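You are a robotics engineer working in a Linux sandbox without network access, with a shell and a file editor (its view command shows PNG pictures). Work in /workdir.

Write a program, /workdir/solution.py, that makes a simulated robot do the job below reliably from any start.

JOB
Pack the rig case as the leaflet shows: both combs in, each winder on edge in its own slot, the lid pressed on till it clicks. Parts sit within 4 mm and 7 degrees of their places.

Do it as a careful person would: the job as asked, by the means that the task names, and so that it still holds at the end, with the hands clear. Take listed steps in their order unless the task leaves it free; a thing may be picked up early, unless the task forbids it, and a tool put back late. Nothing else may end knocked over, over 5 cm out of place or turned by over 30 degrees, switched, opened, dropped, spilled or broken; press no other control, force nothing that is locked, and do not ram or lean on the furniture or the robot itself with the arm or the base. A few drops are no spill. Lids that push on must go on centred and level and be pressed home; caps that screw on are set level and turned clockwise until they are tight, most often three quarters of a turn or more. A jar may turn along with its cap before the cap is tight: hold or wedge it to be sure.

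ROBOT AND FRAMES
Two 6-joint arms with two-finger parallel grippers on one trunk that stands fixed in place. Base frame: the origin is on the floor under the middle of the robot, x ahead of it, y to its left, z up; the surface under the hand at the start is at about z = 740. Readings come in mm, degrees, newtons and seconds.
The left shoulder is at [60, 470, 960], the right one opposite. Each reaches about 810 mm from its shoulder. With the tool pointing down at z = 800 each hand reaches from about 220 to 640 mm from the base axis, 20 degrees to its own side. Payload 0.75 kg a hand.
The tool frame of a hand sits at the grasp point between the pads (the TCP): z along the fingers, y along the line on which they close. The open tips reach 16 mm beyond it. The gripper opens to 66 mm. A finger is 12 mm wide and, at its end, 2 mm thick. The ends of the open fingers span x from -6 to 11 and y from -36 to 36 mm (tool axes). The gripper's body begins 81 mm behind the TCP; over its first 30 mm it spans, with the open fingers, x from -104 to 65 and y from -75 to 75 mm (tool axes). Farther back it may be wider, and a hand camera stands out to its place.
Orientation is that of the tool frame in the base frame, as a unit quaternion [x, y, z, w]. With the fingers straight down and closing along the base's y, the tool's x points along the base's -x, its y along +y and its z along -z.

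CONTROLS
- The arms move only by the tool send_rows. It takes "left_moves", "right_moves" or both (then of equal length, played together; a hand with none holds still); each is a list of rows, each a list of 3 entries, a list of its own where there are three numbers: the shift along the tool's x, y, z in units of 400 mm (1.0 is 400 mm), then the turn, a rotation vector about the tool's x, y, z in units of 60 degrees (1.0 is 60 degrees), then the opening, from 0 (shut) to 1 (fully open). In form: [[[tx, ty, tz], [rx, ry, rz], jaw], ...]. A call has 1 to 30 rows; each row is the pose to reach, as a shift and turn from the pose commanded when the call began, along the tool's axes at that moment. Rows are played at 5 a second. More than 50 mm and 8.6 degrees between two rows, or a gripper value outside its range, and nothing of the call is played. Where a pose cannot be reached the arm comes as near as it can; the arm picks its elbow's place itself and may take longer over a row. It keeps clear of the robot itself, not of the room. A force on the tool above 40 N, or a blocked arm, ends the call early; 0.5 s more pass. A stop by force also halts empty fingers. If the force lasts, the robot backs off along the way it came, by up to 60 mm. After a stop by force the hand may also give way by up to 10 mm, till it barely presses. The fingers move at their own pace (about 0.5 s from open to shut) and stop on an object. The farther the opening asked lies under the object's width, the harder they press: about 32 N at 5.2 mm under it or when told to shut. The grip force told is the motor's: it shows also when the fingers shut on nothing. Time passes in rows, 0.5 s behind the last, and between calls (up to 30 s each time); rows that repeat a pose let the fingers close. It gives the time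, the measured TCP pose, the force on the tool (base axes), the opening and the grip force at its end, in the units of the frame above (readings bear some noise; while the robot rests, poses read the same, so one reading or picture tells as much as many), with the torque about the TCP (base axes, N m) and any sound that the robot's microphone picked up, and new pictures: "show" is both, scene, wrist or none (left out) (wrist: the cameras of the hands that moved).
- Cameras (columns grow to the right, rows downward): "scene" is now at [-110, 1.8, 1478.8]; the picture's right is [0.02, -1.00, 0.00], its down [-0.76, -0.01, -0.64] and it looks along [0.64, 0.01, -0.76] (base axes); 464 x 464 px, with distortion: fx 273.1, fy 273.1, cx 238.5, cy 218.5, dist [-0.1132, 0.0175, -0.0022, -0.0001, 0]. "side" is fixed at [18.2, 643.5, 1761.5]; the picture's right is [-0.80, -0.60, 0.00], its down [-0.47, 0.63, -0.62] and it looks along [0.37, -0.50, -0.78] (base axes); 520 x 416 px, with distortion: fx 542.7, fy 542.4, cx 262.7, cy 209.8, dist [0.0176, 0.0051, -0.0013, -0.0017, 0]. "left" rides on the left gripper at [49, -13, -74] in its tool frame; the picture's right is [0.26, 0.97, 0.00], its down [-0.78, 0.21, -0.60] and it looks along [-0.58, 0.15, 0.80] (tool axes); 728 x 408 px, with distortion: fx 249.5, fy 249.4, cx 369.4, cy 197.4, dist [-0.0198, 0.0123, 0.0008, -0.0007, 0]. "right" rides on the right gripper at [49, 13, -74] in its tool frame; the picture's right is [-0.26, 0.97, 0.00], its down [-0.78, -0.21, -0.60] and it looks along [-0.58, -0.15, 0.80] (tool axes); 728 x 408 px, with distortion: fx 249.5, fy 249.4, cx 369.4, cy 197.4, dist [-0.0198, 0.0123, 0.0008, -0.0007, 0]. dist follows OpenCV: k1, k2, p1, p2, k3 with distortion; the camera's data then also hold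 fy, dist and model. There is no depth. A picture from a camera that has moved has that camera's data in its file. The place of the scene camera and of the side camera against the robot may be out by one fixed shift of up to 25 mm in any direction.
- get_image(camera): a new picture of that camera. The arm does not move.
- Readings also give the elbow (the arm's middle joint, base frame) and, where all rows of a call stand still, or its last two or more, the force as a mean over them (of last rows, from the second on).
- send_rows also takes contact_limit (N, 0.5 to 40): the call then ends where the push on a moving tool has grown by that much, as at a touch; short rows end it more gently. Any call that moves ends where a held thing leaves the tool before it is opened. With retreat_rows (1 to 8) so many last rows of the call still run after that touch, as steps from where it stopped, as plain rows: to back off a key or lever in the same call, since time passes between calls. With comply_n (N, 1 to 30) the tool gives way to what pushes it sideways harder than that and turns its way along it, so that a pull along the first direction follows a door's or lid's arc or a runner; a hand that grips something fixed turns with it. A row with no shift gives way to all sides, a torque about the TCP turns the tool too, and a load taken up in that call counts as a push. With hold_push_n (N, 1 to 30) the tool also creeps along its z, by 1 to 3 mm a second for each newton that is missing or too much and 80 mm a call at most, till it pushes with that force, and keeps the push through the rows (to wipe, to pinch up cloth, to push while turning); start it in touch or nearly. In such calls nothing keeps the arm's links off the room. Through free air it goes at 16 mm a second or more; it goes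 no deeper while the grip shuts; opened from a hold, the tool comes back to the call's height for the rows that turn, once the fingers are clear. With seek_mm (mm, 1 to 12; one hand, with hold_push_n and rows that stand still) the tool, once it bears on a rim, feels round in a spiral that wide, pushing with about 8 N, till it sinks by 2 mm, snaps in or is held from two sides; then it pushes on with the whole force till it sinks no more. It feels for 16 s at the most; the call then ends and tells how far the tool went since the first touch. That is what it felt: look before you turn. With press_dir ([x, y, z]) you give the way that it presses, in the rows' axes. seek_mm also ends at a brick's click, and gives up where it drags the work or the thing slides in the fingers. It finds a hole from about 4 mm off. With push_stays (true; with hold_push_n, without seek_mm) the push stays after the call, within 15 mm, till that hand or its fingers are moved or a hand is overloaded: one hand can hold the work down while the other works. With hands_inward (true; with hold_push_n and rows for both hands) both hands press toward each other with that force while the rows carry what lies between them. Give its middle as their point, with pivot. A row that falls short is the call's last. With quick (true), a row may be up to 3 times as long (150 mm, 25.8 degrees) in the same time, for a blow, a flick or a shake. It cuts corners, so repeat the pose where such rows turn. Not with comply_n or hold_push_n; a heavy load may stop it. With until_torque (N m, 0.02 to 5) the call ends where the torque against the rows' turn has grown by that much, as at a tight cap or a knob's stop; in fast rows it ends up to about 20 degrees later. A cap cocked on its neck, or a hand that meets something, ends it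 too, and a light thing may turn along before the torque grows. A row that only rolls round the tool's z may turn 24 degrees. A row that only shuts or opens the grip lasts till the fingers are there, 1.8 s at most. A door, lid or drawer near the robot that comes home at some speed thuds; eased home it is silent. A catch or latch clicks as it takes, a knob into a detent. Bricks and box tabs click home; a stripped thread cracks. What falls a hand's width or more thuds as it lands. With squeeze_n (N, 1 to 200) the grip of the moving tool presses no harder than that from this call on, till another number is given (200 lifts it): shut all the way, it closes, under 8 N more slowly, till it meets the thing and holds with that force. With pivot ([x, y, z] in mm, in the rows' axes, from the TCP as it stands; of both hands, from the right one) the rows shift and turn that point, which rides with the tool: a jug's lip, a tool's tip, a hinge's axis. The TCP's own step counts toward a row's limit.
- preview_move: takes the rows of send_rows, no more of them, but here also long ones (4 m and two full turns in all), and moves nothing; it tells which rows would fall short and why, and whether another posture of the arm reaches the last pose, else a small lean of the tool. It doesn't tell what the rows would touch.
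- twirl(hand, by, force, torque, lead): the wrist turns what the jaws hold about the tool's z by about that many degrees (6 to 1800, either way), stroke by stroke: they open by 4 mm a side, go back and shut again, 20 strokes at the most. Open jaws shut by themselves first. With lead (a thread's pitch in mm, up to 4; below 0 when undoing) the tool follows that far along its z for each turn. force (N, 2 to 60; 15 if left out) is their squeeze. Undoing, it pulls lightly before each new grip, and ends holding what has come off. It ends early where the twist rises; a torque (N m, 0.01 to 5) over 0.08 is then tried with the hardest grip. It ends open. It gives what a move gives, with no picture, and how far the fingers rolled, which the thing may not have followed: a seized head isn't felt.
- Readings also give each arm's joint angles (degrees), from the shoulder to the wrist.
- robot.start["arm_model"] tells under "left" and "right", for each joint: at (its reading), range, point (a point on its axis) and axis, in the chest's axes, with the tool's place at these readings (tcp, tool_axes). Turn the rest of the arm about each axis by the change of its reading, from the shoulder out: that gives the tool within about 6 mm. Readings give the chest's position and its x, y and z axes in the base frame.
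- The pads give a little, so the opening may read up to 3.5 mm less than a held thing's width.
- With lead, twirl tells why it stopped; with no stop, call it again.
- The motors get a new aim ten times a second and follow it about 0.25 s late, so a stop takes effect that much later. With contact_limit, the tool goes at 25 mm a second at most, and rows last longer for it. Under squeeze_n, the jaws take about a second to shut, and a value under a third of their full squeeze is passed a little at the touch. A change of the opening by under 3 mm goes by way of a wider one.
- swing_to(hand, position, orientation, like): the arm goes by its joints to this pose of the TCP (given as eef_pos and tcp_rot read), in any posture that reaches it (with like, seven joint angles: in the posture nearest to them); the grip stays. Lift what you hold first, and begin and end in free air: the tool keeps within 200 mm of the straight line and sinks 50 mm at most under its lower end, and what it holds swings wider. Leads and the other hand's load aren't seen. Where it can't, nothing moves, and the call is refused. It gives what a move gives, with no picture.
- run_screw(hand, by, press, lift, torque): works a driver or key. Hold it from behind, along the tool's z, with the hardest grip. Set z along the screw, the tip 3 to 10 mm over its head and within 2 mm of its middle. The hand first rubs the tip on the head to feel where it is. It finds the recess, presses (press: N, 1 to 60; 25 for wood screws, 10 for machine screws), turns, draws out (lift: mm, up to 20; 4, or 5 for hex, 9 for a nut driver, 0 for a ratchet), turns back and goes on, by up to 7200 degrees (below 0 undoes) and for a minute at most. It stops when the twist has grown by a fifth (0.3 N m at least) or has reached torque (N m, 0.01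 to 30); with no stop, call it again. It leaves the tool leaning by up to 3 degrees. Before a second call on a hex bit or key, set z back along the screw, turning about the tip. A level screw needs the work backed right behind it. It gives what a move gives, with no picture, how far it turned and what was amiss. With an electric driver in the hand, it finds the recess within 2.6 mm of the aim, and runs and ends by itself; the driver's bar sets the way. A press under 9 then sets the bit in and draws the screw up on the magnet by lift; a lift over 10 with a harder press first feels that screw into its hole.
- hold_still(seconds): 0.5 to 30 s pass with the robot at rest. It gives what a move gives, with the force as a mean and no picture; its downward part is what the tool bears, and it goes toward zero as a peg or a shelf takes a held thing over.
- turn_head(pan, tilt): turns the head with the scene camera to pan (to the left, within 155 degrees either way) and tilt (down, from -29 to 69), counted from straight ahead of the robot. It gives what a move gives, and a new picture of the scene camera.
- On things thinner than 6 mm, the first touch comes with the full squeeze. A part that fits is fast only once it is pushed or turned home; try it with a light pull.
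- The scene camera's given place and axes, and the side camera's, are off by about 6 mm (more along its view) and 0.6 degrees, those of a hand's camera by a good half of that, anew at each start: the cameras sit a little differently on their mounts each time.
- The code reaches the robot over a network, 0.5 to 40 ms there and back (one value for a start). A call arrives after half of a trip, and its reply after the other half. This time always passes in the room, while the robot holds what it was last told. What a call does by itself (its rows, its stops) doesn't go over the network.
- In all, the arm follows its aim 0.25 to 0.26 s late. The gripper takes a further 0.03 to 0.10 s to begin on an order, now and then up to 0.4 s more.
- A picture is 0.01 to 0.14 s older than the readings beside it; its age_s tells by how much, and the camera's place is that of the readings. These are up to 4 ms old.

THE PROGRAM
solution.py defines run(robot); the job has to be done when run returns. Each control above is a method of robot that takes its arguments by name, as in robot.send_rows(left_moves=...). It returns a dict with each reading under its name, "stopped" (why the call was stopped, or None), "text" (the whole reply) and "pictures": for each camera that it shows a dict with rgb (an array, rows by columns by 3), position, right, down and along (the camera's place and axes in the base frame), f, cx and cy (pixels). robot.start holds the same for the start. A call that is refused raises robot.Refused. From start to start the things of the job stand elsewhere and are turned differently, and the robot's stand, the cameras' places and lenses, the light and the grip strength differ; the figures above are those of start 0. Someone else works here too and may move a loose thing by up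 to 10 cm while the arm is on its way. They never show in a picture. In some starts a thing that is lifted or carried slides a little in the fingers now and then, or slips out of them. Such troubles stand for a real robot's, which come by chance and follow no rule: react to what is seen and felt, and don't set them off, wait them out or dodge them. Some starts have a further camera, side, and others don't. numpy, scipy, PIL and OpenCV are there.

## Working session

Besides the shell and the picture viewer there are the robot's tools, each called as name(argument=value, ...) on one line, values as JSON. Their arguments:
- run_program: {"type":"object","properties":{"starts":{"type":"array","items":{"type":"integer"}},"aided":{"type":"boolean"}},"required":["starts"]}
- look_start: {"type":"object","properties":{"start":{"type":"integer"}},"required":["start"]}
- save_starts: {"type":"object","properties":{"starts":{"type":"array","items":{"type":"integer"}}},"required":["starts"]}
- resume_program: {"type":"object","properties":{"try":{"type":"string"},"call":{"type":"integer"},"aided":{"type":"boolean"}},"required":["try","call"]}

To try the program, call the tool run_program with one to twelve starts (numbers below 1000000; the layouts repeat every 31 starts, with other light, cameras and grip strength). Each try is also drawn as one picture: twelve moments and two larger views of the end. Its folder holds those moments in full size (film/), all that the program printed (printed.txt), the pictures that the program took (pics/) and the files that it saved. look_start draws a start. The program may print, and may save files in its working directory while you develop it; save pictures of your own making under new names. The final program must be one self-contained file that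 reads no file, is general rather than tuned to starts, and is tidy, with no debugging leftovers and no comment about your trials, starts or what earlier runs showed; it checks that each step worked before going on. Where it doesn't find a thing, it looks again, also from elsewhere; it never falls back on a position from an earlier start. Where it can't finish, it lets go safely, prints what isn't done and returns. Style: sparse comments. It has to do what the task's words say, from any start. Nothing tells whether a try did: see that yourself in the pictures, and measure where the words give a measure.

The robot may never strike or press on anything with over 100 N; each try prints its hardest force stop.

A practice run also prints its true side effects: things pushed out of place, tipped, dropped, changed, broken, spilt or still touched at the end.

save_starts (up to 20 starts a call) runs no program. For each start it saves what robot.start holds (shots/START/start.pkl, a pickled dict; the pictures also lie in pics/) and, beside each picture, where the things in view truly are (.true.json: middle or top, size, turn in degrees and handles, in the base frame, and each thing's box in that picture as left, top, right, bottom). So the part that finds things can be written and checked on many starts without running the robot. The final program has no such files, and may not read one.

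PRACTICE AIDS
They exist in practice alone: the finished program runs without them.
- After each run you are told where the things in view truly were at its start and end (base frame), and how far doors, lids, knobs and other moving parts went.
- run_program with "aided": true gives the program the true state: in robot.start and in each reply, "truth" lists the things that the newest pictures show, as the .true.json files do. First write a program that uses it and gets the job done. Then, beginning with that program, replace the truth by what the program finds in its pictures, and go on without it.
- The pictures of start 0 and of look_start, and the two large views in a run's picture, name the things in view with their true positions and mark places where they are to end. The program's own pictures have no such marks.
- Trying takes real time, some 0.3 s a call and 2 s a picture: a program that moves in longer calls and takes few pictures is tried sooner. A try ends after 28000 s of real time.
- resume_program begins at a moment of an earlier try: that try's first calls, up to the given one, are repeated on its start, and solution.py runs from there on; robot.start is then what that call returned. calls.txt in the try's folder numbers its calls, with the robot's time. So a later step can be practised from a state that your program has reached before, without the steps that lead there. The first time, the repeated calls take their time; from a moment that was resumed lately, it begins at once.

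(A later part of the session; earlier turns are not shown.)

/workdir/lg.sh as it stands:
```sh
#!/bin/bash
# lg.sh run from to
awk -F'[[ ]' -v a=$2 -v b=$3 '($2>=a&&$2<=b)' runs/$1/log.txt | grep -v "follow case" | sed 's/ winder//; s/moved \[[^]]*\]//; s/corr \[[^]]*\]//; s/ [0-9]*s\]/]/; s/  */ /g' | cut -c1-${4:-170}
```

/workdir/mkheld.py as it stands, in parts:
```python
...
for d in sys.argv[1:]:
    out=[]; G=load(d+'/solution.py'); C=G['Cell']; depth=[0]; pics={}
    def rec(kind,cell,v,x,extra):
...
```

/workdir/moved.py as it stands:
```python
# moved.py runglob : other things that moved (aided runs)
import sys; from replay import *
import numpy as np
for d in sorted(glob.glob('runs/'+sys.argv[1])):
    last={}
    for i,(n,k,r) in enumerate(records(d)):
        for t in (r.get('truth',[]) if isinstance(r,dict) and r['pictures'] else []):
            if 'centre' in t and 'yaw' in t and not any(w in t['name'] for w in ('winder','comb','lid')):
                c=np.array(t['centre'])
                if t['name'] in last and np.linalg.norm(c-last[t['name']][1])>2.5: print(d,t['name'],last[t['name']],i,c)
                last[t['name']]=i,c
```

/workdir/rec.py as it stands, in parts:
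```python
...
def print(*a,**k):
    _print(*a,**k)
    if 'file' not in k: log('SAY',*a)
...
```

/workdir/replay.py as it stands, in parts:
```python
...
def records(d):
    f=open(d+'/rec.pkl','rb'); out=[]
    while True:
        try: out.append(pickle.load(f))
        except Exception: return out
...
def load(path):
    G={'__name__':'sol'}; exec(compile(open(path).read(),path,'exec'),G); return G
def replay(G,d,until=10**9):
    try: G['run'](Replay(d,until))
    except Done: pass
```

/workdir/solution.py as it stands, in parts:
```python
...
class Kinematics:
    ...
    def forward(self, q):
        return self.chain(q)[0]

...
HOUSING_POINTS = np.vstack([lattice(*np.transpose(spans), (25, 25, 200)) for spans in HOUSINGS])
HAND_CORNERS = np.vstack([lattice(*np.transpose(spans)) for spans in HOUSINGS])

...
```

```bash
cd /workdir; for r in 017_start6 015_start11; do n=$(grep "fell short" runs/$r/log.txt | head -1 | awk -F'[[ ]' '{print $2}'); awk -F'[[ ]' -v a=$((n-4)) -v b=$((n+3)) '($2>=a&&$2<=b)' runs/$r/log.txt | cut -c1-220; python3 - <<E
from replay import *
L=records('runs/$r'); nm,k,r=L[$n]; print(nm,{a:(len(b) if isinstance(b,list) else b) for a,b in k.items()}); print(r['text'][:700])
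E
done; python3 moved.py "015*"
```

```text
[217 1260s]  p 1.1 f 3.8 w 0 off [-0.1 0.2 0.6 0.1 0.1 0.2]
[220 1264s] look right   n 414 share 0.9 corr [-0.1 0.1 0. -0.1 0. 0. ] w 65.8
[220 1264s] follow short yellow winder True 88 1.0 moved [-0.2 -0.6 0.8 -0.8 -0.5 -0.1] est-true [-0.2 -0.3 1.4] yaw 0.2 tilt 0.8/180
[220 1264s]  released off [-0.2 -0.3 1.4 -0.7 -0.3 0.2]
[220 1264s] PLAN short green winder at [-58.3 -65. 35.6] right aside cost 6.12 face 0 pad [0. 0. 8.] pitch 8.0 skew [0. 0. 0.] goal [-130. 120. 15.] lean 0.0
[221 1267s] SAY comb: the arm fell short
[221 1267s] PLAN short green winder at [-58.3 -65. 35.6] right aside cost 6.38 face 0 pad [0. 0. 8.] pitch 8.0 skew [0. 0. 0.] goal [-130. 120. 15.] lean 0.0
send_rows {'right_moves': 8}
t: 1267.1
left_eef_pos: [472.5, 470.9, 1086.2]
left_tcp_rot: [0.832, -0.533, 0.129, -0.085]
left_ft_force: [0.4, -0.7, -0.6]
left_ft_torque: [0.0, 0.02, -0.02]
left_grip_width: 66.0
left_grip_force: 0.1
left_joint angles: [0.0, -1.5, 0.0, 88.6, -0.2, 75.0, 114.7]
left_elbow: [111.9, 470.0, 1260.9]
right_eef_pos: [460.5, -141.3, 852.7]
right_tcp_rot: [0.698, -0.682, 0.065, 0.206]
right_ft_force: [-14.3, -14.9, -0.1]
right_ft_torque: [0.24, -0.15, 0.06]
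right_grip_width: 65.8
right_grip_force: 0.1
right_joint angles: [42.6, 64.2, 0.0, 26.4, -9.3, 112.7, -50.6]
right_elbow: [277.9, -269.0, 1036.9]
right joints allow a turn about the tool's z of: [220.0, -120.0]
chest position: [0.0, -0.1, 960.1
[382 614s] move left err [-3.1 2.4 10. -0.7 -0.5 -0. ] dq*10 [-0.7 -23.4 12.6 -0.6 2.2 0.5] q [-46. 23. 108. 6. 79. 15.]
[383 614s] look left   n 246 share 0.96 corr [0.3 0.1 0.1 0. 0. 0. ] w 8.8
[383 614s] follow short green winder True 79 0.96 moved [-0.7 0.8 1.5 1. 0.3 0.6] est-true [-0.1 0.7 1.1] yaw -0.3 tilt 0.3/1
[383 614s]  held [0. 1. 1.]
[385 621s] SAY short green winder: the arm fell short
send_rows {'left_moves': 13}
t: 621.0
left_eef_pos: [427.8, -83.2, 850.2]
left_tcp_rot: [0.679, -0.678, 0.204, 0.194]
left_ft_force: [-12.9, 17.6, 0.8]
left_ft_torque: [0.15, 0.0, -0.09]
left_grip_width: 8.8
left_grip_force: 27.9
left_joint angles: [50.6, 56.0, 0.0, 45.6, 24.2, 54.1, 130.5]
left_elbow: [239.1, 251.8, 1078.1]
right_eef_pos: [475.2, -471.1, 1087.0]
right_tcp_rot: [0.724, 0.672, 0.114, 0.106]
right_ft_force: [4.3, 2.1, -0.1]
right_ft_torque: [0.0, -0.04, -0.01]
right_grip_width: 66.1
right_grip_force: 0.1
right_joint angles: [-0.2, -1.0, 0.0, 88.0, 0.1, 75.1, 94.1]
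right_elbow: [114.1, -470.0, 1260.9]
left joints allow a turn about the tool's z of: [300.0, -40.0]
chest position: [-0.1, -0.1, 959.9]
chest a
```

```bash
cd /workdir && export OMP_NUM_THREADS=1 && cat > /tmp/t.py <<'E'
import sys; sys.path.insert(0,'/workdir')
from replay import *
import numpy as np
np.set_printoptions(precision=1,suppress=True,linewidth=160)
d='runs/'+sys.argv[1]; n=int(sys.argv[2]); G=load(d+'/solution.py'); D=G['DEG']
o=G['Cell'].conclude
def f(c,arm,r,aim):
    if G['Rec'].n>=n-1: print(G['Rec'].n,'aim',aim/D,'q',arm.q/D,'pos',arm.kin.forward(aim)[:3,3],'room',G['apply'](arm.kin.forward(aim),G['HAND_CORNERS'])[:,0].min(),r['text'].split('head pan')[1][:200])
    return o(c,arm,r,aim)
G['Cell'].conclude=f
p=G['Cell'].play
def g(c,arm,aims,**k):
    if n-2<=G['Rec'].n<n and len(aims)>3: print(np.array(aims)[::2]/D)
    return p(c,arm,aims,**k)
G['Cell'].play=g
replay(G,d,n)
E
python3 /tmp/t.py 017_start6 221 > /tmp/a & python3 /tmp/t.py 015_start11 385; wait; cat /tmp/a; cat moved.py
```

```text
comb: not where it was
[[ -46.4   21.5  106.4    5.5   78.    12.8]
 [ -46.7   23.7  103.5    3.5   77.     3.3]
 [ -47.    24.8   99.2    1.1   75.5   -8.3]
 [ -47.4   26.4   94.7   -1.3   73.9  -19.9]
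 [ -47.7   28.3   90.    -3.7   72.2  -31.6]
 [ -48.    30.6   85.    -6.1   70.5  -43.3]
 [ -48.4   33.2   79.7   -8.5   68.7  -55. ]
 [ -48.7   36.2   74.3  -11.    66.9  -66.8]
 [ -49.1   39.5   68.5  -13.4   64.9  -78.6]
 [ -49.4   43.1   62.6  -15.8   62.9  -90.3]
 [ -49.8   47.    56.5  -18.2   60.8 -102.1]
 [ -50.1   51.4   50.1  -20.7   58.7 -113.8]
 [ -50.5   56.2   43.4  -23.1   56.5 -125.5]
 [ -50.7   59.4   39.6  -24.3   55.2 -131.3]]
384 aim [-48.6  34.6  77.   -9.7  67.8 -60.9] q [-48.3  32.6  79.8  -9.6  68.4 -60.2] pos [368.1  73.4 864.9] room 307.1598288461632 , tilt: [0.0, 48.0]
385 aim [ -50.7   59.4   39.6  -24.3   55.2 -131.3] q [ -50.6   56.    45.6  -24.2   54.1 -130.5] pos [435.1 -94.2 849.5] room 357.3656347187827 , tilt: [0.0, 48.0]
short green winder: the arm fell short
# moved.py runglob : other things that moved (aided runs)
import sys; from replay import *
import numpy as np
for d in sorted(glob.glob('runs/'+sys.argv[1])):
    last={}
    for i,(n,k,r) in enumerate(records(d)):
        for t in (r.get('truth',[]) if isinstance(r,dict) and r['pictures'] else []):
            if 'centre' in t and 'yaw' in t and not any(w in t['name'] for w in ('winder','comb','lid')):
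                c=np.array(t['centre'])
                if t['name'] in last and np.linalg.norm(c-last[t['name']][1])>2.5: print(d,t['name'],last[t['name']],i,c)
                last[t['name']]=i,c
Traceback (most recent call last):
  File "/tmp/t.py", line 16, in <module>
    replay(G,d,n)
    ~~~~~~^^^^^^^
  File "/workdir/replay.py", line 29, in replay
    try: G['run'](Replay(d,until))
                  ~~~~~~^^^^^^^^^
  File "/workdir/replay.py", line 16, in __init__
    s.d=d; s.L=records(d)[:until+1]; s.n=0; s.start=with_rgb(d,0,s.L[0][2]); s.nums=sorted({int(os.path.basename(f).split('_')[0]) for f in glob.glob(d+'/pics/*.png')})[1:]
                                                    ~~~~~~~~^^^^^^^^^^^^^^^
  File "/workdir/replay.py", line 11, in with_rgb
    r=dict(r); r['pictures']={c:{**p,'rgb':cv2.imread('%s/pics/%03d_%s.png'%(d,n,c))[...,::-1]} for c,p in r['pictures'].items()}
                                           ~~~~~~~~~~~~~~~~~~~~~~~~~~~~~~~~~~~~~~~~~^^^^^^^^^^
TypeError: 'NoneType' object is not subscriptable
```

```bash
cd /workdir && grep " move " runs/015_start11/log.txt | awk -F'[[ ]' '$2>335&&$2<392' | cut -c1-150; ./lg.sh 015_start11 355 382 | grep -E "PLAN|grasp|dragged|released"; grep " move " runs/017_start6/log.txt | awk -F'[[ ]' '$2>195&&$2<228' | cut -c1-150
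```

```text
[374 602s] move left err [-2.5 5.3 10.9 -0.3 -0.2 0.2] dq*10 [3.3 -23.3 12.1 -0. 7.8 2.9] q [-46. 23. 108. 6. 79. 14.]
[376 605s] move left err [-2.9 6. 9.8 -0.2 0. -0.6] dq*10 [2.1 -23.1 16.9 2.5 3.7 7.3] q [-46. 28. 109. 6. 74. 14.]
[382 614s] move left err [-3.1 2.4 10. -0.7 -0.5 -0. ] dq*10 [-0.7 -23.4 12.6 -0.6 2.2 0.5] q [-46. 23. 108. 6. 79. 15.]
[355] grasp off [0.5 0.2 0.2 -0.4 0.7 -0.3]
[372] released off [-0.4 0. 0.7 -0.5 0.1 -0.1]
[372] PLAN short green at [-181.6 350.6 14.3] left home cost 2.86 face 0 pad [24. 0. 8.] pitch 32.0 skew [0. 0. 0.] goal [-26.2 -69.4 21.9] lean 1.96
[380] grasp off [-0.3 0.4 0.4 0.5 -0.2 0.9]
```

```bash
cd /workdir && export OMP_NUM_THREADS=1 && cat > drift.py <<'E'
import sys; sys.path.insert(0,'/workdir')
from replay import *
import numpy as np
np.set_printoptions(precision=1,suppress=True,linewidth=160)
d='runs/'+sys.argv[1]; a=int(sys.argv[2]); n=int(sys.argv[3]); G=load(d+'/solution.py'); D=G['DEG']
o=G['Cell'].conclude
def f(c,arm,r,aim):
    if G['Rec'].n>=a: print(G['Rec'].n,arm.name,'aim',aim/D,'q-aim',(arm.q-aim)/D,'way',arm.way[:3],'F',arm.force,r['t'])
    return o(c,arm,r,aim)
G['Cell'].conclude=f
replay(G,d,n)
E
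python3 drift.py 015_start11 357 378 | cut -c1-150
```

```text
comb: not where it was
357 right aim [ 55.7  54.6  45.4  13.5  46.3 137.8] q-aim [ 0.1  3.3  0.5 -0.3  0.3  0.3] way [-1. -1. -1.] F [-0.6 -1.7 -6.8] 577.2
358 right aim [ 55.7  54.6  45.4  13.5  46.3 137.8] q-aim [ 0.1  3.3  0.4 -0.3  0.3  0.3] way [-1. -1. -1.] F [ 0.3 -0.6 -6.4] 578.0
359 right aim [28.2 32.7 91.7 40.1 48.  94.5] q-aim [ 0.4  0.3  0.1 -0.2 -0.1 -0. ] way [-1.  1.  1.] F [2.4 0.9 3.3] 580.6
360 right aim [28.2 32.7 91.7 40.1 48.  94.5] q-aim [ 0.3  0.4  0.2 -0.1 -0.1 -0. ] way [-1.  1.  1.] F [2.  2.  3.4] 581.4
361 right aim [28.3 35.1 92.5 42.4 45.3 91.6] q-aim [ 0.2  0.2  0.  -0.2  0.3 -0.1] way [-1.  1.  1.] F [1.7 1.9 4.5] 582.9
362 right aim [28.3 35.1 92.5 42.4 45.3 91.6] q-aim [ 0.2  0.2  0.1 -0.2  0.2 -0.1] way [-1.  1.  1.] F [1.9 0.7 4.8] 583.6
363 right aim [28.3 35.6 92.5 42.7 45.  91.2] q-aim [ 0.1  0.1  0.2 -0.2  0.2 -0.1] way [-1.  1.  1.] F [2.  0.6 5. ] 584.8
364 right aim [28.3 36.  92.5 43.  44.7 90.8] q-aim [ 0.2  0.1  0.2 -0.2  0.3 -0.1] way [-0.8  1.   0.7] F [1.3 1.2 4.3] 585.7
365 right aim [28.6 36.4 92.5 43.3 44.2 90.6] q-aim [-0.2  0.3  0.1 -0.3  0.4  0. ] way [-0.9  1.   1. ] F [-2.2 -1.9  4.2] 586.6
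366 right aim [28.7 36.6 92.5 43.5 44.  90.5] q-aim [-0.2  0.2  0.2 -0.3  0.3 -0.1] way [1. 1. 1.] F [3.6 1.3 2.5] 587.5
367 right aim [28.7 37.1 92.5 43.8 43.7 90.1] q-aim [-0.2  0.2  0.3 -0.2  0.1 -0.1] way [1. 1. 1.] F [-1.8 -1.9  3.8] 588.5
368 right aim [28.7 37.7 92.5 44.2 43.2 89.5] q-aim [-0.2  0.1  0.3 -0.2  0.1 -0.1] way [1. 1. 1.] F [-1.8 -2.3  4. ] 589.4
369 right aim [28.8 38.3 92.5 44.7 42.8 88.8] q-aim [-0.2  0.1  0.3 -0.1  0.1 -0.1] way [1.  1.  0.7] F [ 2.  -0.6  3.8] 590.4
370 right aim [28.8 38.3 92.5 44.7 42.8 88.8] q-aim [-0.2  0.1  0.5  0.3 -0.  -0.6] way [1. 1. 1.] F [0.7 0.2 4.3] 591.6
371 right aim [28.8 30.5 91.7 40.8 47.2 94.2] q-aim [-0.1  2.4  1.   0.2 -0.3 -0.5] way [ 1. -1. -1.] F [-1.3 -1.5 -7.3] 593.3
372 right aim [28.8 30.5 91.7 40.8 47.2 94.2] q-aim [-0.1  2.3  1.   0.3 -0.2 -0.4] way [ 1. -1. -1.] F [-3.8 -2.2  0.4] 594.9
373 right aim [-0.2 -2.2 87.2 -0.1 75.2 94. ] q-aim [ 0.2  1.7  1.3  0.3 -0.4  0.1] way [-1. -1. -1.] F [-0.2 -0.9 -8.2] 598.9
374 left aim [-46.1  25.1 106.8   6.2  78.4  13.9] q-aim [ 0.4 -2.4  1.4 -0.1  1.   0.2] way [-1.  1.  1.] F [ 1.7 -1.3  2.9] 602.3
375 left aim [-46.1  25.1 106.8   6.2  78.4  13.9] q-aim [ 0.4 -2.4  1.5 -0.1  0.9  0.2] way [-1.  1.  1.] F [ 1.5 -1.9  4.1] 603.1
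376 left aim [-46.1  30.2 106.2   6.2  73.7  13.1] q-aim [ 0.4 -2.5  2.7  0.1  0.6  0.7] way [-1.  1. -1.] F [-4.7  6.7  3. ] 605.2
377 left aim [-46.5  33.4 104.6   6.1  72.1  12.7] q-aim [ 0.2 -2.6  2.9  0.2  0.4  0.5] way [-1.  1. -1.] F [-4.7  6.3  3.8] 607.5
378 left aim [-46.1  34.5 104.6   6.4  70.9  12.8] q-aim [ 0.  -2.5  2.8  0.   0.4  0.3] way [-1.  1. -1.] F [-5.5  4.9  4. ] 608.8
```

```bash
cd /workdir && cat mk.sh && wc -l src/*.py && cat src/e_arm.py
```

```text
#!/bin/bash
# mk.sh [extra files] : dev build
cd /workdir; (echo "import os; os.environ['OMP_NUM_THREADS']=os.environ['OPENBLAS_NUM_THREADS']='1'"; cat src/*.py "$@" rec.py) > solution.py; python3 -m py_compile solution.py
  170 src/a_geom.py
  352 src/b_vision.py
   52 src/c_fingers.py
  158 src/d_kit.py
  186 src/e_arm.py
  232 src/f_cell.py
  275 src/g_find.py
  170 src/h_plan.py
  198 src/i_pack.py
  106 src/j_run.py
 1899 total


# ---------------------------------------------------------------- an arm

class Setback(Exception):
    """A step did not work; the part has to be looked at and tried anew."""


class Arm:
    """One arm: its readings, its last command, and a running estimate of where its tool truly is.

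    The estimate's state is a shift (3), joint offsets (6), a twist of the tool (6) and a local rest (6)."""

    BODY_FRONT = 162.
    LOCAL = spread(.7, .15)
    JITTER = spread(.15, .05)
    SAG = np.array([0, 0, .25, 0, .05, 0]) * DEG
    FRICTION = np.array([.13, 1.3, .38, .14, .24, .22]) * DEG
    BOUNDS = np.array([[-120, -60, 26, -115, 13, -170], [120, 69, 160, 115, 120, 170]]) * DEG
    COMFORT = np.array([[-100, -40, 48, -85, 28, -160], [100, 61, 140, 85, 108, 160]]) * DEG

    def __init__(self, start, name):
        self.name = name
        self.side = 1 if name == 'left' else -1
        self.kin = Kinematics(start['arm_model'][name], np.array(start['chest position'], float))
        self.read(start)
        self.aim, self.jaw, self.in_step = self.q.copy(), WIDE, False
        self.way = np.zeros(6)
        self.trim = np.zeros((2, 6))
        self.stand = np.eye(4)
        self.forget()
        self.mount = self.told_mount = inv(self.kin.forward(self.q)) @ View(start['pictures'][name]).pose
        self.mount_share, self.calibrated = 0., False
        self.load = self.grip = self.source = None
        self.mishaps = []

    def forget(self):
        deviations = np.r_[[15, 15, 5], np.array([1, .8, 1, 2, 2, 2]) * DEG, [.5] * 3, [.25 * DEG] * 3, np.zeros(6)]
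        self.state, self.cov, self.anchor = np.zeros(21), np.diag(deviations ** 2), self.q.copy()
        self.cov[15:, 15:] = self.LOCAL

    def read(self, reply):
        q = self.kin.angles(reply[self.name + '_joint angles'])
        told = pose(reply[self.name + '_eef_pos'], Rotation.from_quat(reply[self.name + '_tcp_rot']).as_matrix())
        J, rounding = self.kin.jacobian(q), (.04 * DEG) ** 2
        rest = gap(self.kin.forward(q), told)
        self.q = q + rounding * J.T @ np.linalg.solve(rounding * J @ J.T + spread(.07, .05), rest)
        self.width = reply[self.name + '_grip_width']
        self.force = np.array(reply[self.name + '_ft_force'])

    def memory(self, q):
        return np.exp(-norm((q - self.anchor) * [1, 1, 1, .5, .5, .3]) / (120 * DEG))

    def tool_at(self, q):
        x = self.state
        T = self.stand @ self.kin.forward(q + x[3:9]) @ pose(x[9:12], rot(x[12:15]))
        return nudged(shifted(T, x[:3]), x[15:] * self.memory(q))

    @property
    def tool(self):
        return self.tool_at(self.q)

    def rough_joints(self, tools):
        x = self.state
        return self.kin.inverse(inv(self.stand) @ pose(-x[:3]) @ tools @ inv(pose(x[9:12], rot(x[12:15])))) - x[3:9]

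    def joints(self, tool):
        """The readings at which the tool truly has this pose."""
        q = self.rough_joints(tool)
        if not np.isnan(q).any():
            q = self.rough_joints(nudged(tool, -self.state[15:] * self.memory(q)))
        if not ((q > self.BOUNDS[0] - 6 * DEG) & (q < self.BOUNDS[1] + 4 * DEG)).all():
            raise Setback('out of reach')
        return q

    def strain(self, tools):
        """A cost for each tool pose: near the ends of the arm's range, the robot's body, or an earlier mishap."""
        q = self.rough_joints(tools)
        used = np.nan_to_num((q[..., None, :] - self.COMFORT) / (self.BOUNDS - self.COMFORT), nan=2).clip(0)
        room = apply(inv(self.stand) @ tools, HAND_CORNERS)[..., 0].min(-1) - self.BODY_FRONT
        cost = np.where(used < 1, 4 * used ** 2, np.inf).sum((-1, -2))
        cost += np.where(room > 0, 10 * (1 - room / 20).clip(0) ** 2, np.inf)
        return cost + sum(3 * np.exp(-(norm(np.nan_to_num(q) - mishap) / (20 * DEG)) ** 2) for mishap in self.mishaps)

    def leanings(self, point):
        """Frames at a point, turned all round and leaning more and more toward this arm."""
        sideways = unit(np.cross(point - apply(self.stand, self.kin.shoulder), EZ))
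        return np.array([pose(point) @ turn(sideways, lean) @ turn(EZ, yaw)
                         for lean in range(0, 61, 10) for yaw in range(0, 360, 20)])

    def camera_prior(self, doubt):
        """Brings the estimate to the present posture; gives the camera's pose, its sensitivity and its covariance."""
        keep = self.memory(self.q)
        fade = np.r_[np.ones(15), np.full(6, keep)]
        self.state, self.cov, self.anchor = self.state * fade, self.cov * np.outer(fade, fade), self.q.copy()
        self.cov[15:, 15:] += (1 - keep ** 2 + doubt) * self.LOCAL
        tool, J = self.tool, self.kin.jacobian(self.q + self.state[3:9])
        camera = tool @ self.mount
        L = lever(camera[:3, 3] - tool[:3, 3])
        H = L @ np.c_[np.eye(6, 3), twice(self.stand) @ J, twice(tool), np.eye(6)]
        return camera, H, H @ self.cov @ H.T + L @ self.JITTER @ L.T

    def absorb(self, H, prior, fit):
        """Takes in a fit of the camera against the fixed scene."""
        blend = self.cov @ H.T @ np.linalg.inv(np.eye(6) + fit.info @ prior)
        self.state = self.state - blend @ fit.pull
        cov = self.cov - blend @ fit.info @ H @ self.cov
        self.cov = (cov + cov.T) / 2

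    def find_mount(self, view):
        """Places the camera on the hand by the outline of the fingers, if this picture shows it best so far."""
        view.pose = self.told_mount
        fit = view.fit(finger_edges(self.width).moved, view.pose[:3, 3], spread([2.8, 2.8, 4.8], .25, view.pose))
        if fit.share > max(self.mount_share, .6):
            mount = inv(fit.motion) @ view.pose
            if norm(gap(mount, self.mount)) > 1:
                self.forget()
            self.mount, self.mount_share = mount, fit.share

    def lag(self, q, way):
        """How far the joints rest from their command after last turning `way` (-1 to 1 each)."""
        lag = self.SAG - way * self.FRICTION + (1 - way) / 2 * self.trim[0] + (1 + way) / 2 * self.trim[1]
        reach = self.kin.upper * np.sin(q[1] + self.kin.bend) + self.kin.fore * np.sin(q[1] + q[2])
        lag[1] += .003 * DEG * reach
        return lag

    def astray(self, aim):
        """Whether the joints rest farther from a command than sag, friction and the push on the tool explain."""
        excess = (abs(self.q - aim - self.lag(self.q, np.zeros(6))) - self.FRICTION).clip(0)
        return norm(excess) > (3 + .1 * abs(self.force[2])) * DEG

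    def aims(self, path):
        """Commands, a row each, that make the readings follow a path in spite of sag and friction."""
        aims, before = [self.aim], self.q
        for q in path:
            self.way = np.clip(self.way + (q - before) / (self.FRICTION * .04 + .015 * DEG), -1, 1)
            aim = np.clip(q - self.lag(q, self.way), *(self.kin.limits + [.3 * DEG, -.3 * DEG]).T)
            aims += list(np.linspace(aims[-1], aim, int(self.strides(aims[-1], aim)) + 2)[1:])
            before = q
        return aims[1:]

    def shift_for(self, offset, point):
        """The shift of the command that moves a point of the hand by `offset`, given the joints' play."""
        J, offset = self.kin.jacobian(self.aim), offset @ self.stand[:3, :3]
        effect = (lever((point - self.tool[:3, 3]) @ self.stand[:3, :3]) @ J)[:3]
        extra = lattice((-4, -4, -4), (4, 4, 2), (.25, .25, 1))
        lead = self.way * self.FRICTION + (offset + extra) @ np.linalg.inv(J)[:, :3].T
        miss = (lead - np.clip(lead, -self.FRICTION, self.FRICTION)) @ effect.T - offset
        return offset + extra[np.argmin(miss ** 2 @ [1, 1, .15] + extra ** 2 @ [.015, .015, .03])]

    def learn_lag(self, before, gain):
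        turned = (self.q - before) * self.way
        surprise = np.clip(self.q - self.aim - self.lag(self.q, self.way), -.6 * DEG, .6 * DEG)
        for j in np.flatnonzero((abs(self.way) > .8) & (turned > -.05 * DEG)):
            k = int(self.way[j] > 0)
            self.trim[k, j] = np.clip(self.trim[k, j] + gain * surprise[j], -DEG, DEG)

    def rows(self, aims):
        start = inv(self.kin.forward(self.aim))
        steps = [start @ self.kin.forward(q) for q in aims]
        return [[np.round(T[:3, 3] / 400, 7).tolist(), np.round(rotvec(T) / (60 * DEG), 7).tolist(), self.jaw / WIDE]
                for T in steps]

    def strides(self, a, b):
        """The length of a move between two postures, in longest rows."""
        twist = self.kin.jacobian((a + b) / 2) @ (b - a)
        return max(norm(twist[:3]) / 48, norm(twist[3:]) / (8.3 * DEG), abs(b - a).max() / (12 * DEG))

    def paced(self, postures, pace):
        """A path from here through the postures at up to `pace` strides a row, easing in and out."""
        postures = np.array([self.q, *postures])
        marks = np.cumsum([0] + [self.strides(a, b) + 1e-6 for a, b in zip(postures, postures[1:])])
        count = np.arange(1, marks[-1] / pace + 3)
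        speed = np.minimum(np.minimum(count, count[::-1]) / 3, 1)
        at = np.cumsum(speed) / speed.sum() * marks[-1]
        return list(np.transpose([np.interp(at, marks, joint) for joint in postures.T]))

    def line(self, start, end):
        twist = gap(start, end)
        steps = int(norm(twist[:3]) / 6 + norm(twist[3:]) / (3 * DEG)) + 1
        return [self.joints(nudged(start, twist * (k + 1) / steps)) for k in range(steps)]

    def outline(self):
        """Points of the hand and of its load, in the tool's frame."""
        load = [apply(self.grip, self.load.hull)] if self.load else []
        return np.vstack([finger_points(self.width), HOUSING_POINTS, *load])
```

```bash
cd /workdir && cat src/f_cell.py src/j_run.py
```

```text
# ---------------------------------------------------------------- moving and looking

class Cell:
    """The robot and what it knows of the table, in the frame of the board."""

    PARK = np.array([0, 0, 88, 0, 75, 0]) * DEG

    def __init__(self, robot):
        self.robot = robot
        self.arms = [Arm(robot.start, name) for name in ('left', 'right')]
        self.board, self.case = (board_shape(), np.eye(4)), Thing('case', 'case')
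        self.case.pose, self.case.packed = np.eye(4), True
        self.leaflet = (leaflet_shape(), pose((160, 0, -BOARD_THICKNESS)))
        self.combs = [Thing('comb', 'comb') for _ in BAY]
        self.winders = [Thing(kind, colour) for kind in BAY for colour in COLOURS]
        self.lid = Thing('lid', 'blue')
        self.things = self.combs + self.winders + [self.lid]
        self.parked = set()
        self.clicked = False

    def other(self, arm):
        return self.arms[arm is self.arms[0]]

    def bodies(self, *without):
        return [self.board] + [t.body for t in [self.case] + self.things if t.pose is not None and t not in without]

    def terrain(self, *without):
        return Terrain(self.bodies(*without, *(arm.load for arm in self.arms)) + [self.leaflet])

    def call(self, control, **arguments):
        try:
            reply = control(**arguments)
        except self.robot.Refused as refusal:
            raise Setback(str(refusal)) from refusal
        self.clicked |= any(sound in str(reply.get('heard')) for sound in ('snap', 'click'))
        for arm in self.arms:
            arm.read(reply)
            if arm.load:
                arm.load.pose = arm.tool @ arm.grip
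        return reply

    def conclude(self, arm, reply, aim):
        trouble = reply['stopped'] or arm.astray(aim) and 'the arm fell short'
        arm.aim = arm.q.copy() if trouble else aim
        arm.in_step &= not trouble
        for hand in self.arms:
            if hand.load and hand.width < 4:
                hand.load.pose = None
                hand.load, trouble = None, 'slipped out of the fingers'
        if trouble:
            raise Setback(trouble)

    def swing(self, arm, q):
        """Moves by an absolute order, after which the commanded pose is known exactly."""
        T, arm.way = arm.kin.forward(q), np.sign(q - arm.q)
        reply = self.call(self.robot.swing_to, hand=arm.name, position=T[:3, 3].tolist(),
                          orientation=Rotation.from_matrix(T[:3, :3]).as_quat().tolist())
        arm.in_step = True
        self.conclude(arm, reply, q)

    def play(self, arm, aims, **options):
        for chunk in np.array_split(aims, (len(aims) + 20) // 21):
            reply = self.call(self.robot.send_rows, **{arm.name + '_moves': arm.rows(chunk)}, **options)
            self.conclude(arm, reply, chunk[-1])
        return reply

    def move(self, arm, postures, pace=.8):
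        before = arm.q
        self.play(arm, arm.aims(arm.paced(postures, pace)))
        arm.learn_lag(before, .25)

    def glide(self, arm, *tools, pace=.25):
        """Moves the tool through these poses along straight lines."""
        self.move(arm, [q for a, b in zip((arm.tool, *tools), tools) for q in arm.line(a, b)], pace)

    def shift(self, arm, shifts):
        """Shifts the command without turning it; the arm follows such rows more exactly."""
        aim, q, start = arm.aim, arm.q, arm.kin.forward(arm.aim)
        aims = arm.kin.inverse(np.array([shifted(start, offset) for offset in shifts]))
        if not (aims[:, 1] < arm.kin.limits[1, 1]).all():
            raise Setback('out of reach')
        self.play(arm, aims)
        asked, turned = arm.aim - aim, arm.q - q
        arm.way = np.clip(arm.way + (asked - turned) / arm.FRICTION + turned * (asked * turned > 0) / (.1 * DEG), -1, 1)

    def nudge(self, arm, offset, point):
        rows = int(np.clip(norm(offset) / 2, 2, 10))
        self.shift(arm, np.linspace(0, arm.shift_for(np.asarray(offset), point), rows + 1)[1:])

    def roll(self, arm, angle):
        """Turns the last joint alone, taking up its play."""
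        play, arm.way[5] = (np.sign(angle) - arm.way[5]) * arm.FRICTION[5], np.sign(angle)
        self.play(arm, [arm.aim + np.eye(6)[5] * (angle + play)])

    def wiggle(self, arm, radius, sink):
        phase = np.arange(1, 21) / 20
        size = radius * np.minimum(phase / .75, (1 - phase) / .25)
        self.shift(arm, np.c_[size * np.cos(21 * phase), size * np.sin(21 * phase), -sink * phase])

    def set_jaw(self, arm, width):
        arm.jaw = float(np.clip(width, 0, WIDE))
        self.play(arm, [arm.aim])

    def withdraw(self, arm, height=45):
        """Draws the open fingers up in their own plane."""
        across = arm.tool[:3, 1]
        self.glide(arm, shifted(arm.tool, height * unit(EZ - across * across[2])), pace=.3)

    def travel(self, arm, goal):
        """Moves by the joints to a posture, on the flattest arc that clears the table's things."""
        if not arm.in_step:
            self.swing(arm, arm.q - np.array([0, 4, 0, 0, 0, 0]) * DEG)
        terrain, outline = self.terrain(), arm.outline()
        share = np.linspace(0, 1, int(np.clip(2 * arm.strides(arm.q, goal), 4, 24)))[:, None]
        arcs = []
        for height in (0, 2, 5, 9, 14, 20):
            bump = np.sin(np.pi * share).clip(0) ** .7 * height * DEG * np.array([0, -1.5, 1, 0, .3, 0])
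            path = arm.q + share * (goal - arm.q) + bump
            depth = terrain.depth(apply(np.array([arm.tool_at(q) for q in path]), outline), 16, 20)
            arcs.append((10 * (depth - np.interp(share[:, 0], (0, 1), depth[[0, -1]])).max() + height, path))
        self.move(arm, cheapest(arcs)[1][1:])

    def park(self, arm):
        if arm not in self.parked:
            self.travel(arm, np.r_[self.PARK[:5], np.clip(arm.q[5], -2, 2)])
            self.parked.add(arm)

    def transit(self, arm, tool):
        """Brings the tool over the table; the other arm makes way unless it holds something."""
        goal = arm.joints(tool)
        if not self.other(arm).load:
            self.park(self.other(arm))
        self.parked.discard(arm)
        self.travel(arm, goal)

    def inspect(self, target, distance, arms, spent=(), toward=EZ):
        """Looks at a point from as near `toward` as is handy, and from none of the places `spent`."""
        terrain, options = self.terrain(), []
        for arm in arms:
            eyes = arm.leanings(target) @ pose(distance * EZ)
            tools = eyes @ DOWN @ turn(EY, 16) @ pose(-arm.mount[:3, 3])
            way = np.nan_to_num(abs(arm.rough_joints(tools) - arm.q)).max(1)
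            cost = arm.strain(tools) + 16 * (1 - eyes[:, :3, 2] @ toward) + way / 2 + (arm in self.parked)
            cost += terrain.depth(apply(tools, arm.outline()), 16, 30)
            cost += sum(4 * np.exp(-(norm(eyes[:, :3, 3] - place) / 60) ** 2) for place in spent)
            options.append((cost.min(), arm, tools[cost.argmin()]))
        cost, arm, tool = cheapest(options)
        if cost > 40:
            raise Setback('no view of that place')
        arm.jaw = WIDE
        self.transit(arm, tool)
        return self.look(arm)

    def look(self, arm):
        """Takes a picture with the hand's camera and corrects the arm's estimate by it."""
        view = View(self.play(arm, [arm.aim], show='wrist')['pictures'][arm.name])
        if not arm.calibrated:
            arm.find_mount(view)
        view.pose = arm.tool @ arm.mount
        for hand in self.arms:
            for hull in finger_hulls(hand.width) + list(HAND_CORNERS.reshape(-1, 8, 3)) * (hand is not arm):
                view.hide(apply(hand.tool, hull))
        fixed, loose = self.bodies()[:2], self.bodies()[2:]
        for doubt in (0, 30):
            view.pose, H, prior = arm.camera_prior(doubt)
            fit = view.locate(fixed, loose, prior, wide=np.trace(prior) > 6)
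            view.located = fit.share > .55 and fit.matched > 40
            if view.located:
                arm.absorb(H, prior, fit)
                break
        view.pose = arm.tool @ arm.mount
        if arm.load:
            arm.load.pose = arm.tool @ arm.grip
        return view

    def follow(self, view, thing, cov, rivals=(), least=.5):
        """Corrects a part's pose by a picture, also trying the poses `rivals`; tells whether the part was there."""
        others = self.bodies(thing)

        def best(fit, poses):
            return max([fit] + [view.track((thing.shape, T), others, cov) for T in poses],
                       key=lambda rival: rival.evidence * (1.2 if rival is fit else 1))

        fit = best(view.track(thing.body, others, cov), rivals)
        if thing.colour in COLOURS:
            offset, unexplained = view.slide(thing, fit.pose, others)
            if unexplained > 15:
                return False
            if norm(offset) > 3:
                fit = view.track((thing.shape, fit.pose @ pose(offset)), others, cov)
        elif thing.kind == 'comb' and not thing.packed and all(thing is not arm.load for arm in self.arms):
            if fit.share < .85 and view.sees(apply(fit.pose, thing.patch)).mean() > .7:
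                fit = best(fit, [fit.pose @ pose(side * SLOT_PITCH * EX) for side in SIDES])
        found = fit.share > least and fit.matched > 20
        if found:
            thing.pose = fit.pose
        return found

    def follow_case(self, view):
        """Corrects the case and the combs in it, within the play that their stops leave them."""
        for thing in [self.case] + [comb for comb in self.combs if comb.packed]:
            self.follow(view, thing, np.diag((.6 * PLAY) ** 2))
            thing.pose = nudged(thing.home, np.clip(gap(thing.home, thing.pose), -PLAY, PLAY))

    def confirm(self, view, thing):
        """Tells whether a picture shows the part right down in its place."""
        play = ([2, .7, .2], [.5, .3, 1]) if thing.winder else ([.6, .6, .2], [.1, .1, .4])
        fit = view.track((thing.shape, thing.home), self.bodies(thing), spread(*play, thing.home))
        note('confirm %s %d %.2f' % (thing.name, fit.matched, fit.share))
        if fit.share > .7 and fit.matched > 30:
            thing.pose = fit.pose
            return thing.check_seat()
        return False

    def follow_load(self, arm, view, rivals=()):
        """Corrects where the load sits; a winder held by its faces can only slide and swivel in the pads' plane."""
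        thing, pad = arm.load, arm.tool @ pose(PAD + .2 * arm.side * EY)
        snug = spread([2, .3, 2], [.8, 3, 1], pad)
        attempts = [(snug, .5), (9 * snug, .6), (snug, .33)]
        if thing.winder and arm.width < 15:
            held = inv(pad) @ thing.pose
            held = pose(R=rot(np.cross(held[:3, 1], EY) * np.sign(held[1, 1]))) @ held
            held[1, 3] = 0
            thing.pose = pad @ held
            rivals = [pad @ turn(EY, 10 * side) @ held for side in SIDES]
            attempts[0] = spread([3.5, .14, 3.5], [.45, 6, .35], pad), .33
        L = lever(gap(pad, thing.pose)[:3])
        if not any(self.follow(view, thing, L @ cov @ L.T, rivals, least) for cov, least in attempts):
            raise Setback('not seen in the hand')
        arm.grip = inv(arm.tool) @ thing.pose


# ---------------------------------------------------------------- the job

TRIES = 8
SURVEY = [(0, 70), (-140, 110), (-110, 290), (100, 290), (120, 110)]


def calibrate(cell, arm):
    """Looks over this arm's half of the board until it is known where its hand truly is; gives the charts."""
    for distance in (250, 220, 290):
        views = [cell.inspect(np.array([x, y * arm.side, 0.]), distance, [arm]) for x, y in SURVEY]
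        if all(view.located for view in views[-3:]) and arm.mount_share > .75:
            arm.calibrated = True
            return [Chart(view) for view in views if view.located]
        arm.forget()
    raise Setback(f'the {arm.name} hand cannot make out the board')


def give_seats(cell, order):
    for comb, (kind, y) in zip(cell.combs, BAY.items()):
        comb.base, comb.seat = cell.case, pose((0, y, CASE_FLOOR + comb.half[2]))
        for winder in cell.winders:
            if winder.kind == kind:
                x, z = (order[kind].index(winder.colour) - 2) * SLOT_PITCH, COMB_BASE - comb.half[2] + winder.half[2]
                winder.base, winder.seat = comb, pose((x, 0, z)) @ turn(EZ, 90)
    cell.lid.base, cell.lid.seat = cell.case, pose((CASE_FLANGE + cell.lid.half[2]) * EZ) @ turn(EZ, 90)


def prepare(cell):
    for arm in cell.arms:
        cell.swing(arm, cell.PARK)
        cell.parked.add(arm)
    chart, stand = overview(cell)
    charts = [chart]
    find_leaflet(cell, chart)
    for arm in cell.arms:
        arm.stand = stand
        charts += calibrate(cell, arm)
    give_seats(cell, read_leaflet(cell))
    take_stock(cell, charts)
    if all(comb.pose is not None for comb in cell.combs):
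        cell.combs[0].pose, cell.combs[1].pose = sorted((comb.pose for comb in cell.combs), key=lambda T: -T[1, 3])


def next_part(cell, tries):
    """The leaflet's order; within a step the far slots come first, as the hand leans over the near ones."""
    steps = ['comb', *BAY, 'lid']
    return min((thing for thing in cell.things if not thing.packed), default=cell.lid,
               key=lambda thing: (steps.index(thing.kind), tries[thing] // 3, -thing.seat[0, 3]))


def work(cell):
    tries, checked = collections.Counter(), False
    while not (cell.clicked and cell.lid.packed):
        thing = next_part(cell, tries)
        tries[thing] += 1
        if tries[thing] > TRIES:
            raise Setback(f'gave up on the {thing.name}')
        try:
            if any(part.pose is None for part in cell.things):
                take_stock(cell)
            for winder in cell.winders:
                if thing.kind == 'comb' and winder.hinders(thing):
                    pack(cell, winder)
            if thing.pose is None:
                raise Setback('not found')
            if thing is cell.lid:
                checked = checked or audit(cell, cell.winders)
                if checked:
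                    close_case(cell)
            elif not thing.packed and (tries[thing] == 1 or audit(cell, uppermost(cell))):
                checked = False
                pack(cell, thing)
        except Setback as trouble:
            print(f'{thing.name}: {trouble}')
            recover(cell)


def uppermost(cell):
    """The packed parts that carry no other."""
    packed = [thing for thing in cell.things if thing.packed]
    return [thing for thing in packed if all(other.base is not thing for other in packed)]


def close_case(cell):
    if not cell.lid.check_seat():
        cell.clicked = False
        pack(cell, cell.lid)
    press_lid(cell)
    audit(cell, [cell.lid])


def run(robot):
    cell = Cell(robot)
    try:
        prepare(cell)
        work(cell)
    except Setback as trouble:
        left_out = ', '.join(thing.name for thing in cell.things if not thing.packed)
        print(f'Stopped: {trouble}. Not in place: {left_out or "nothing"}. The lid is not pressed home.')
    else:
        print('The case is packed and its lid has clicked.')
    for arm in cell.arms:
        with contextlib.suppress(Setback):
            cell.park(arm)
```

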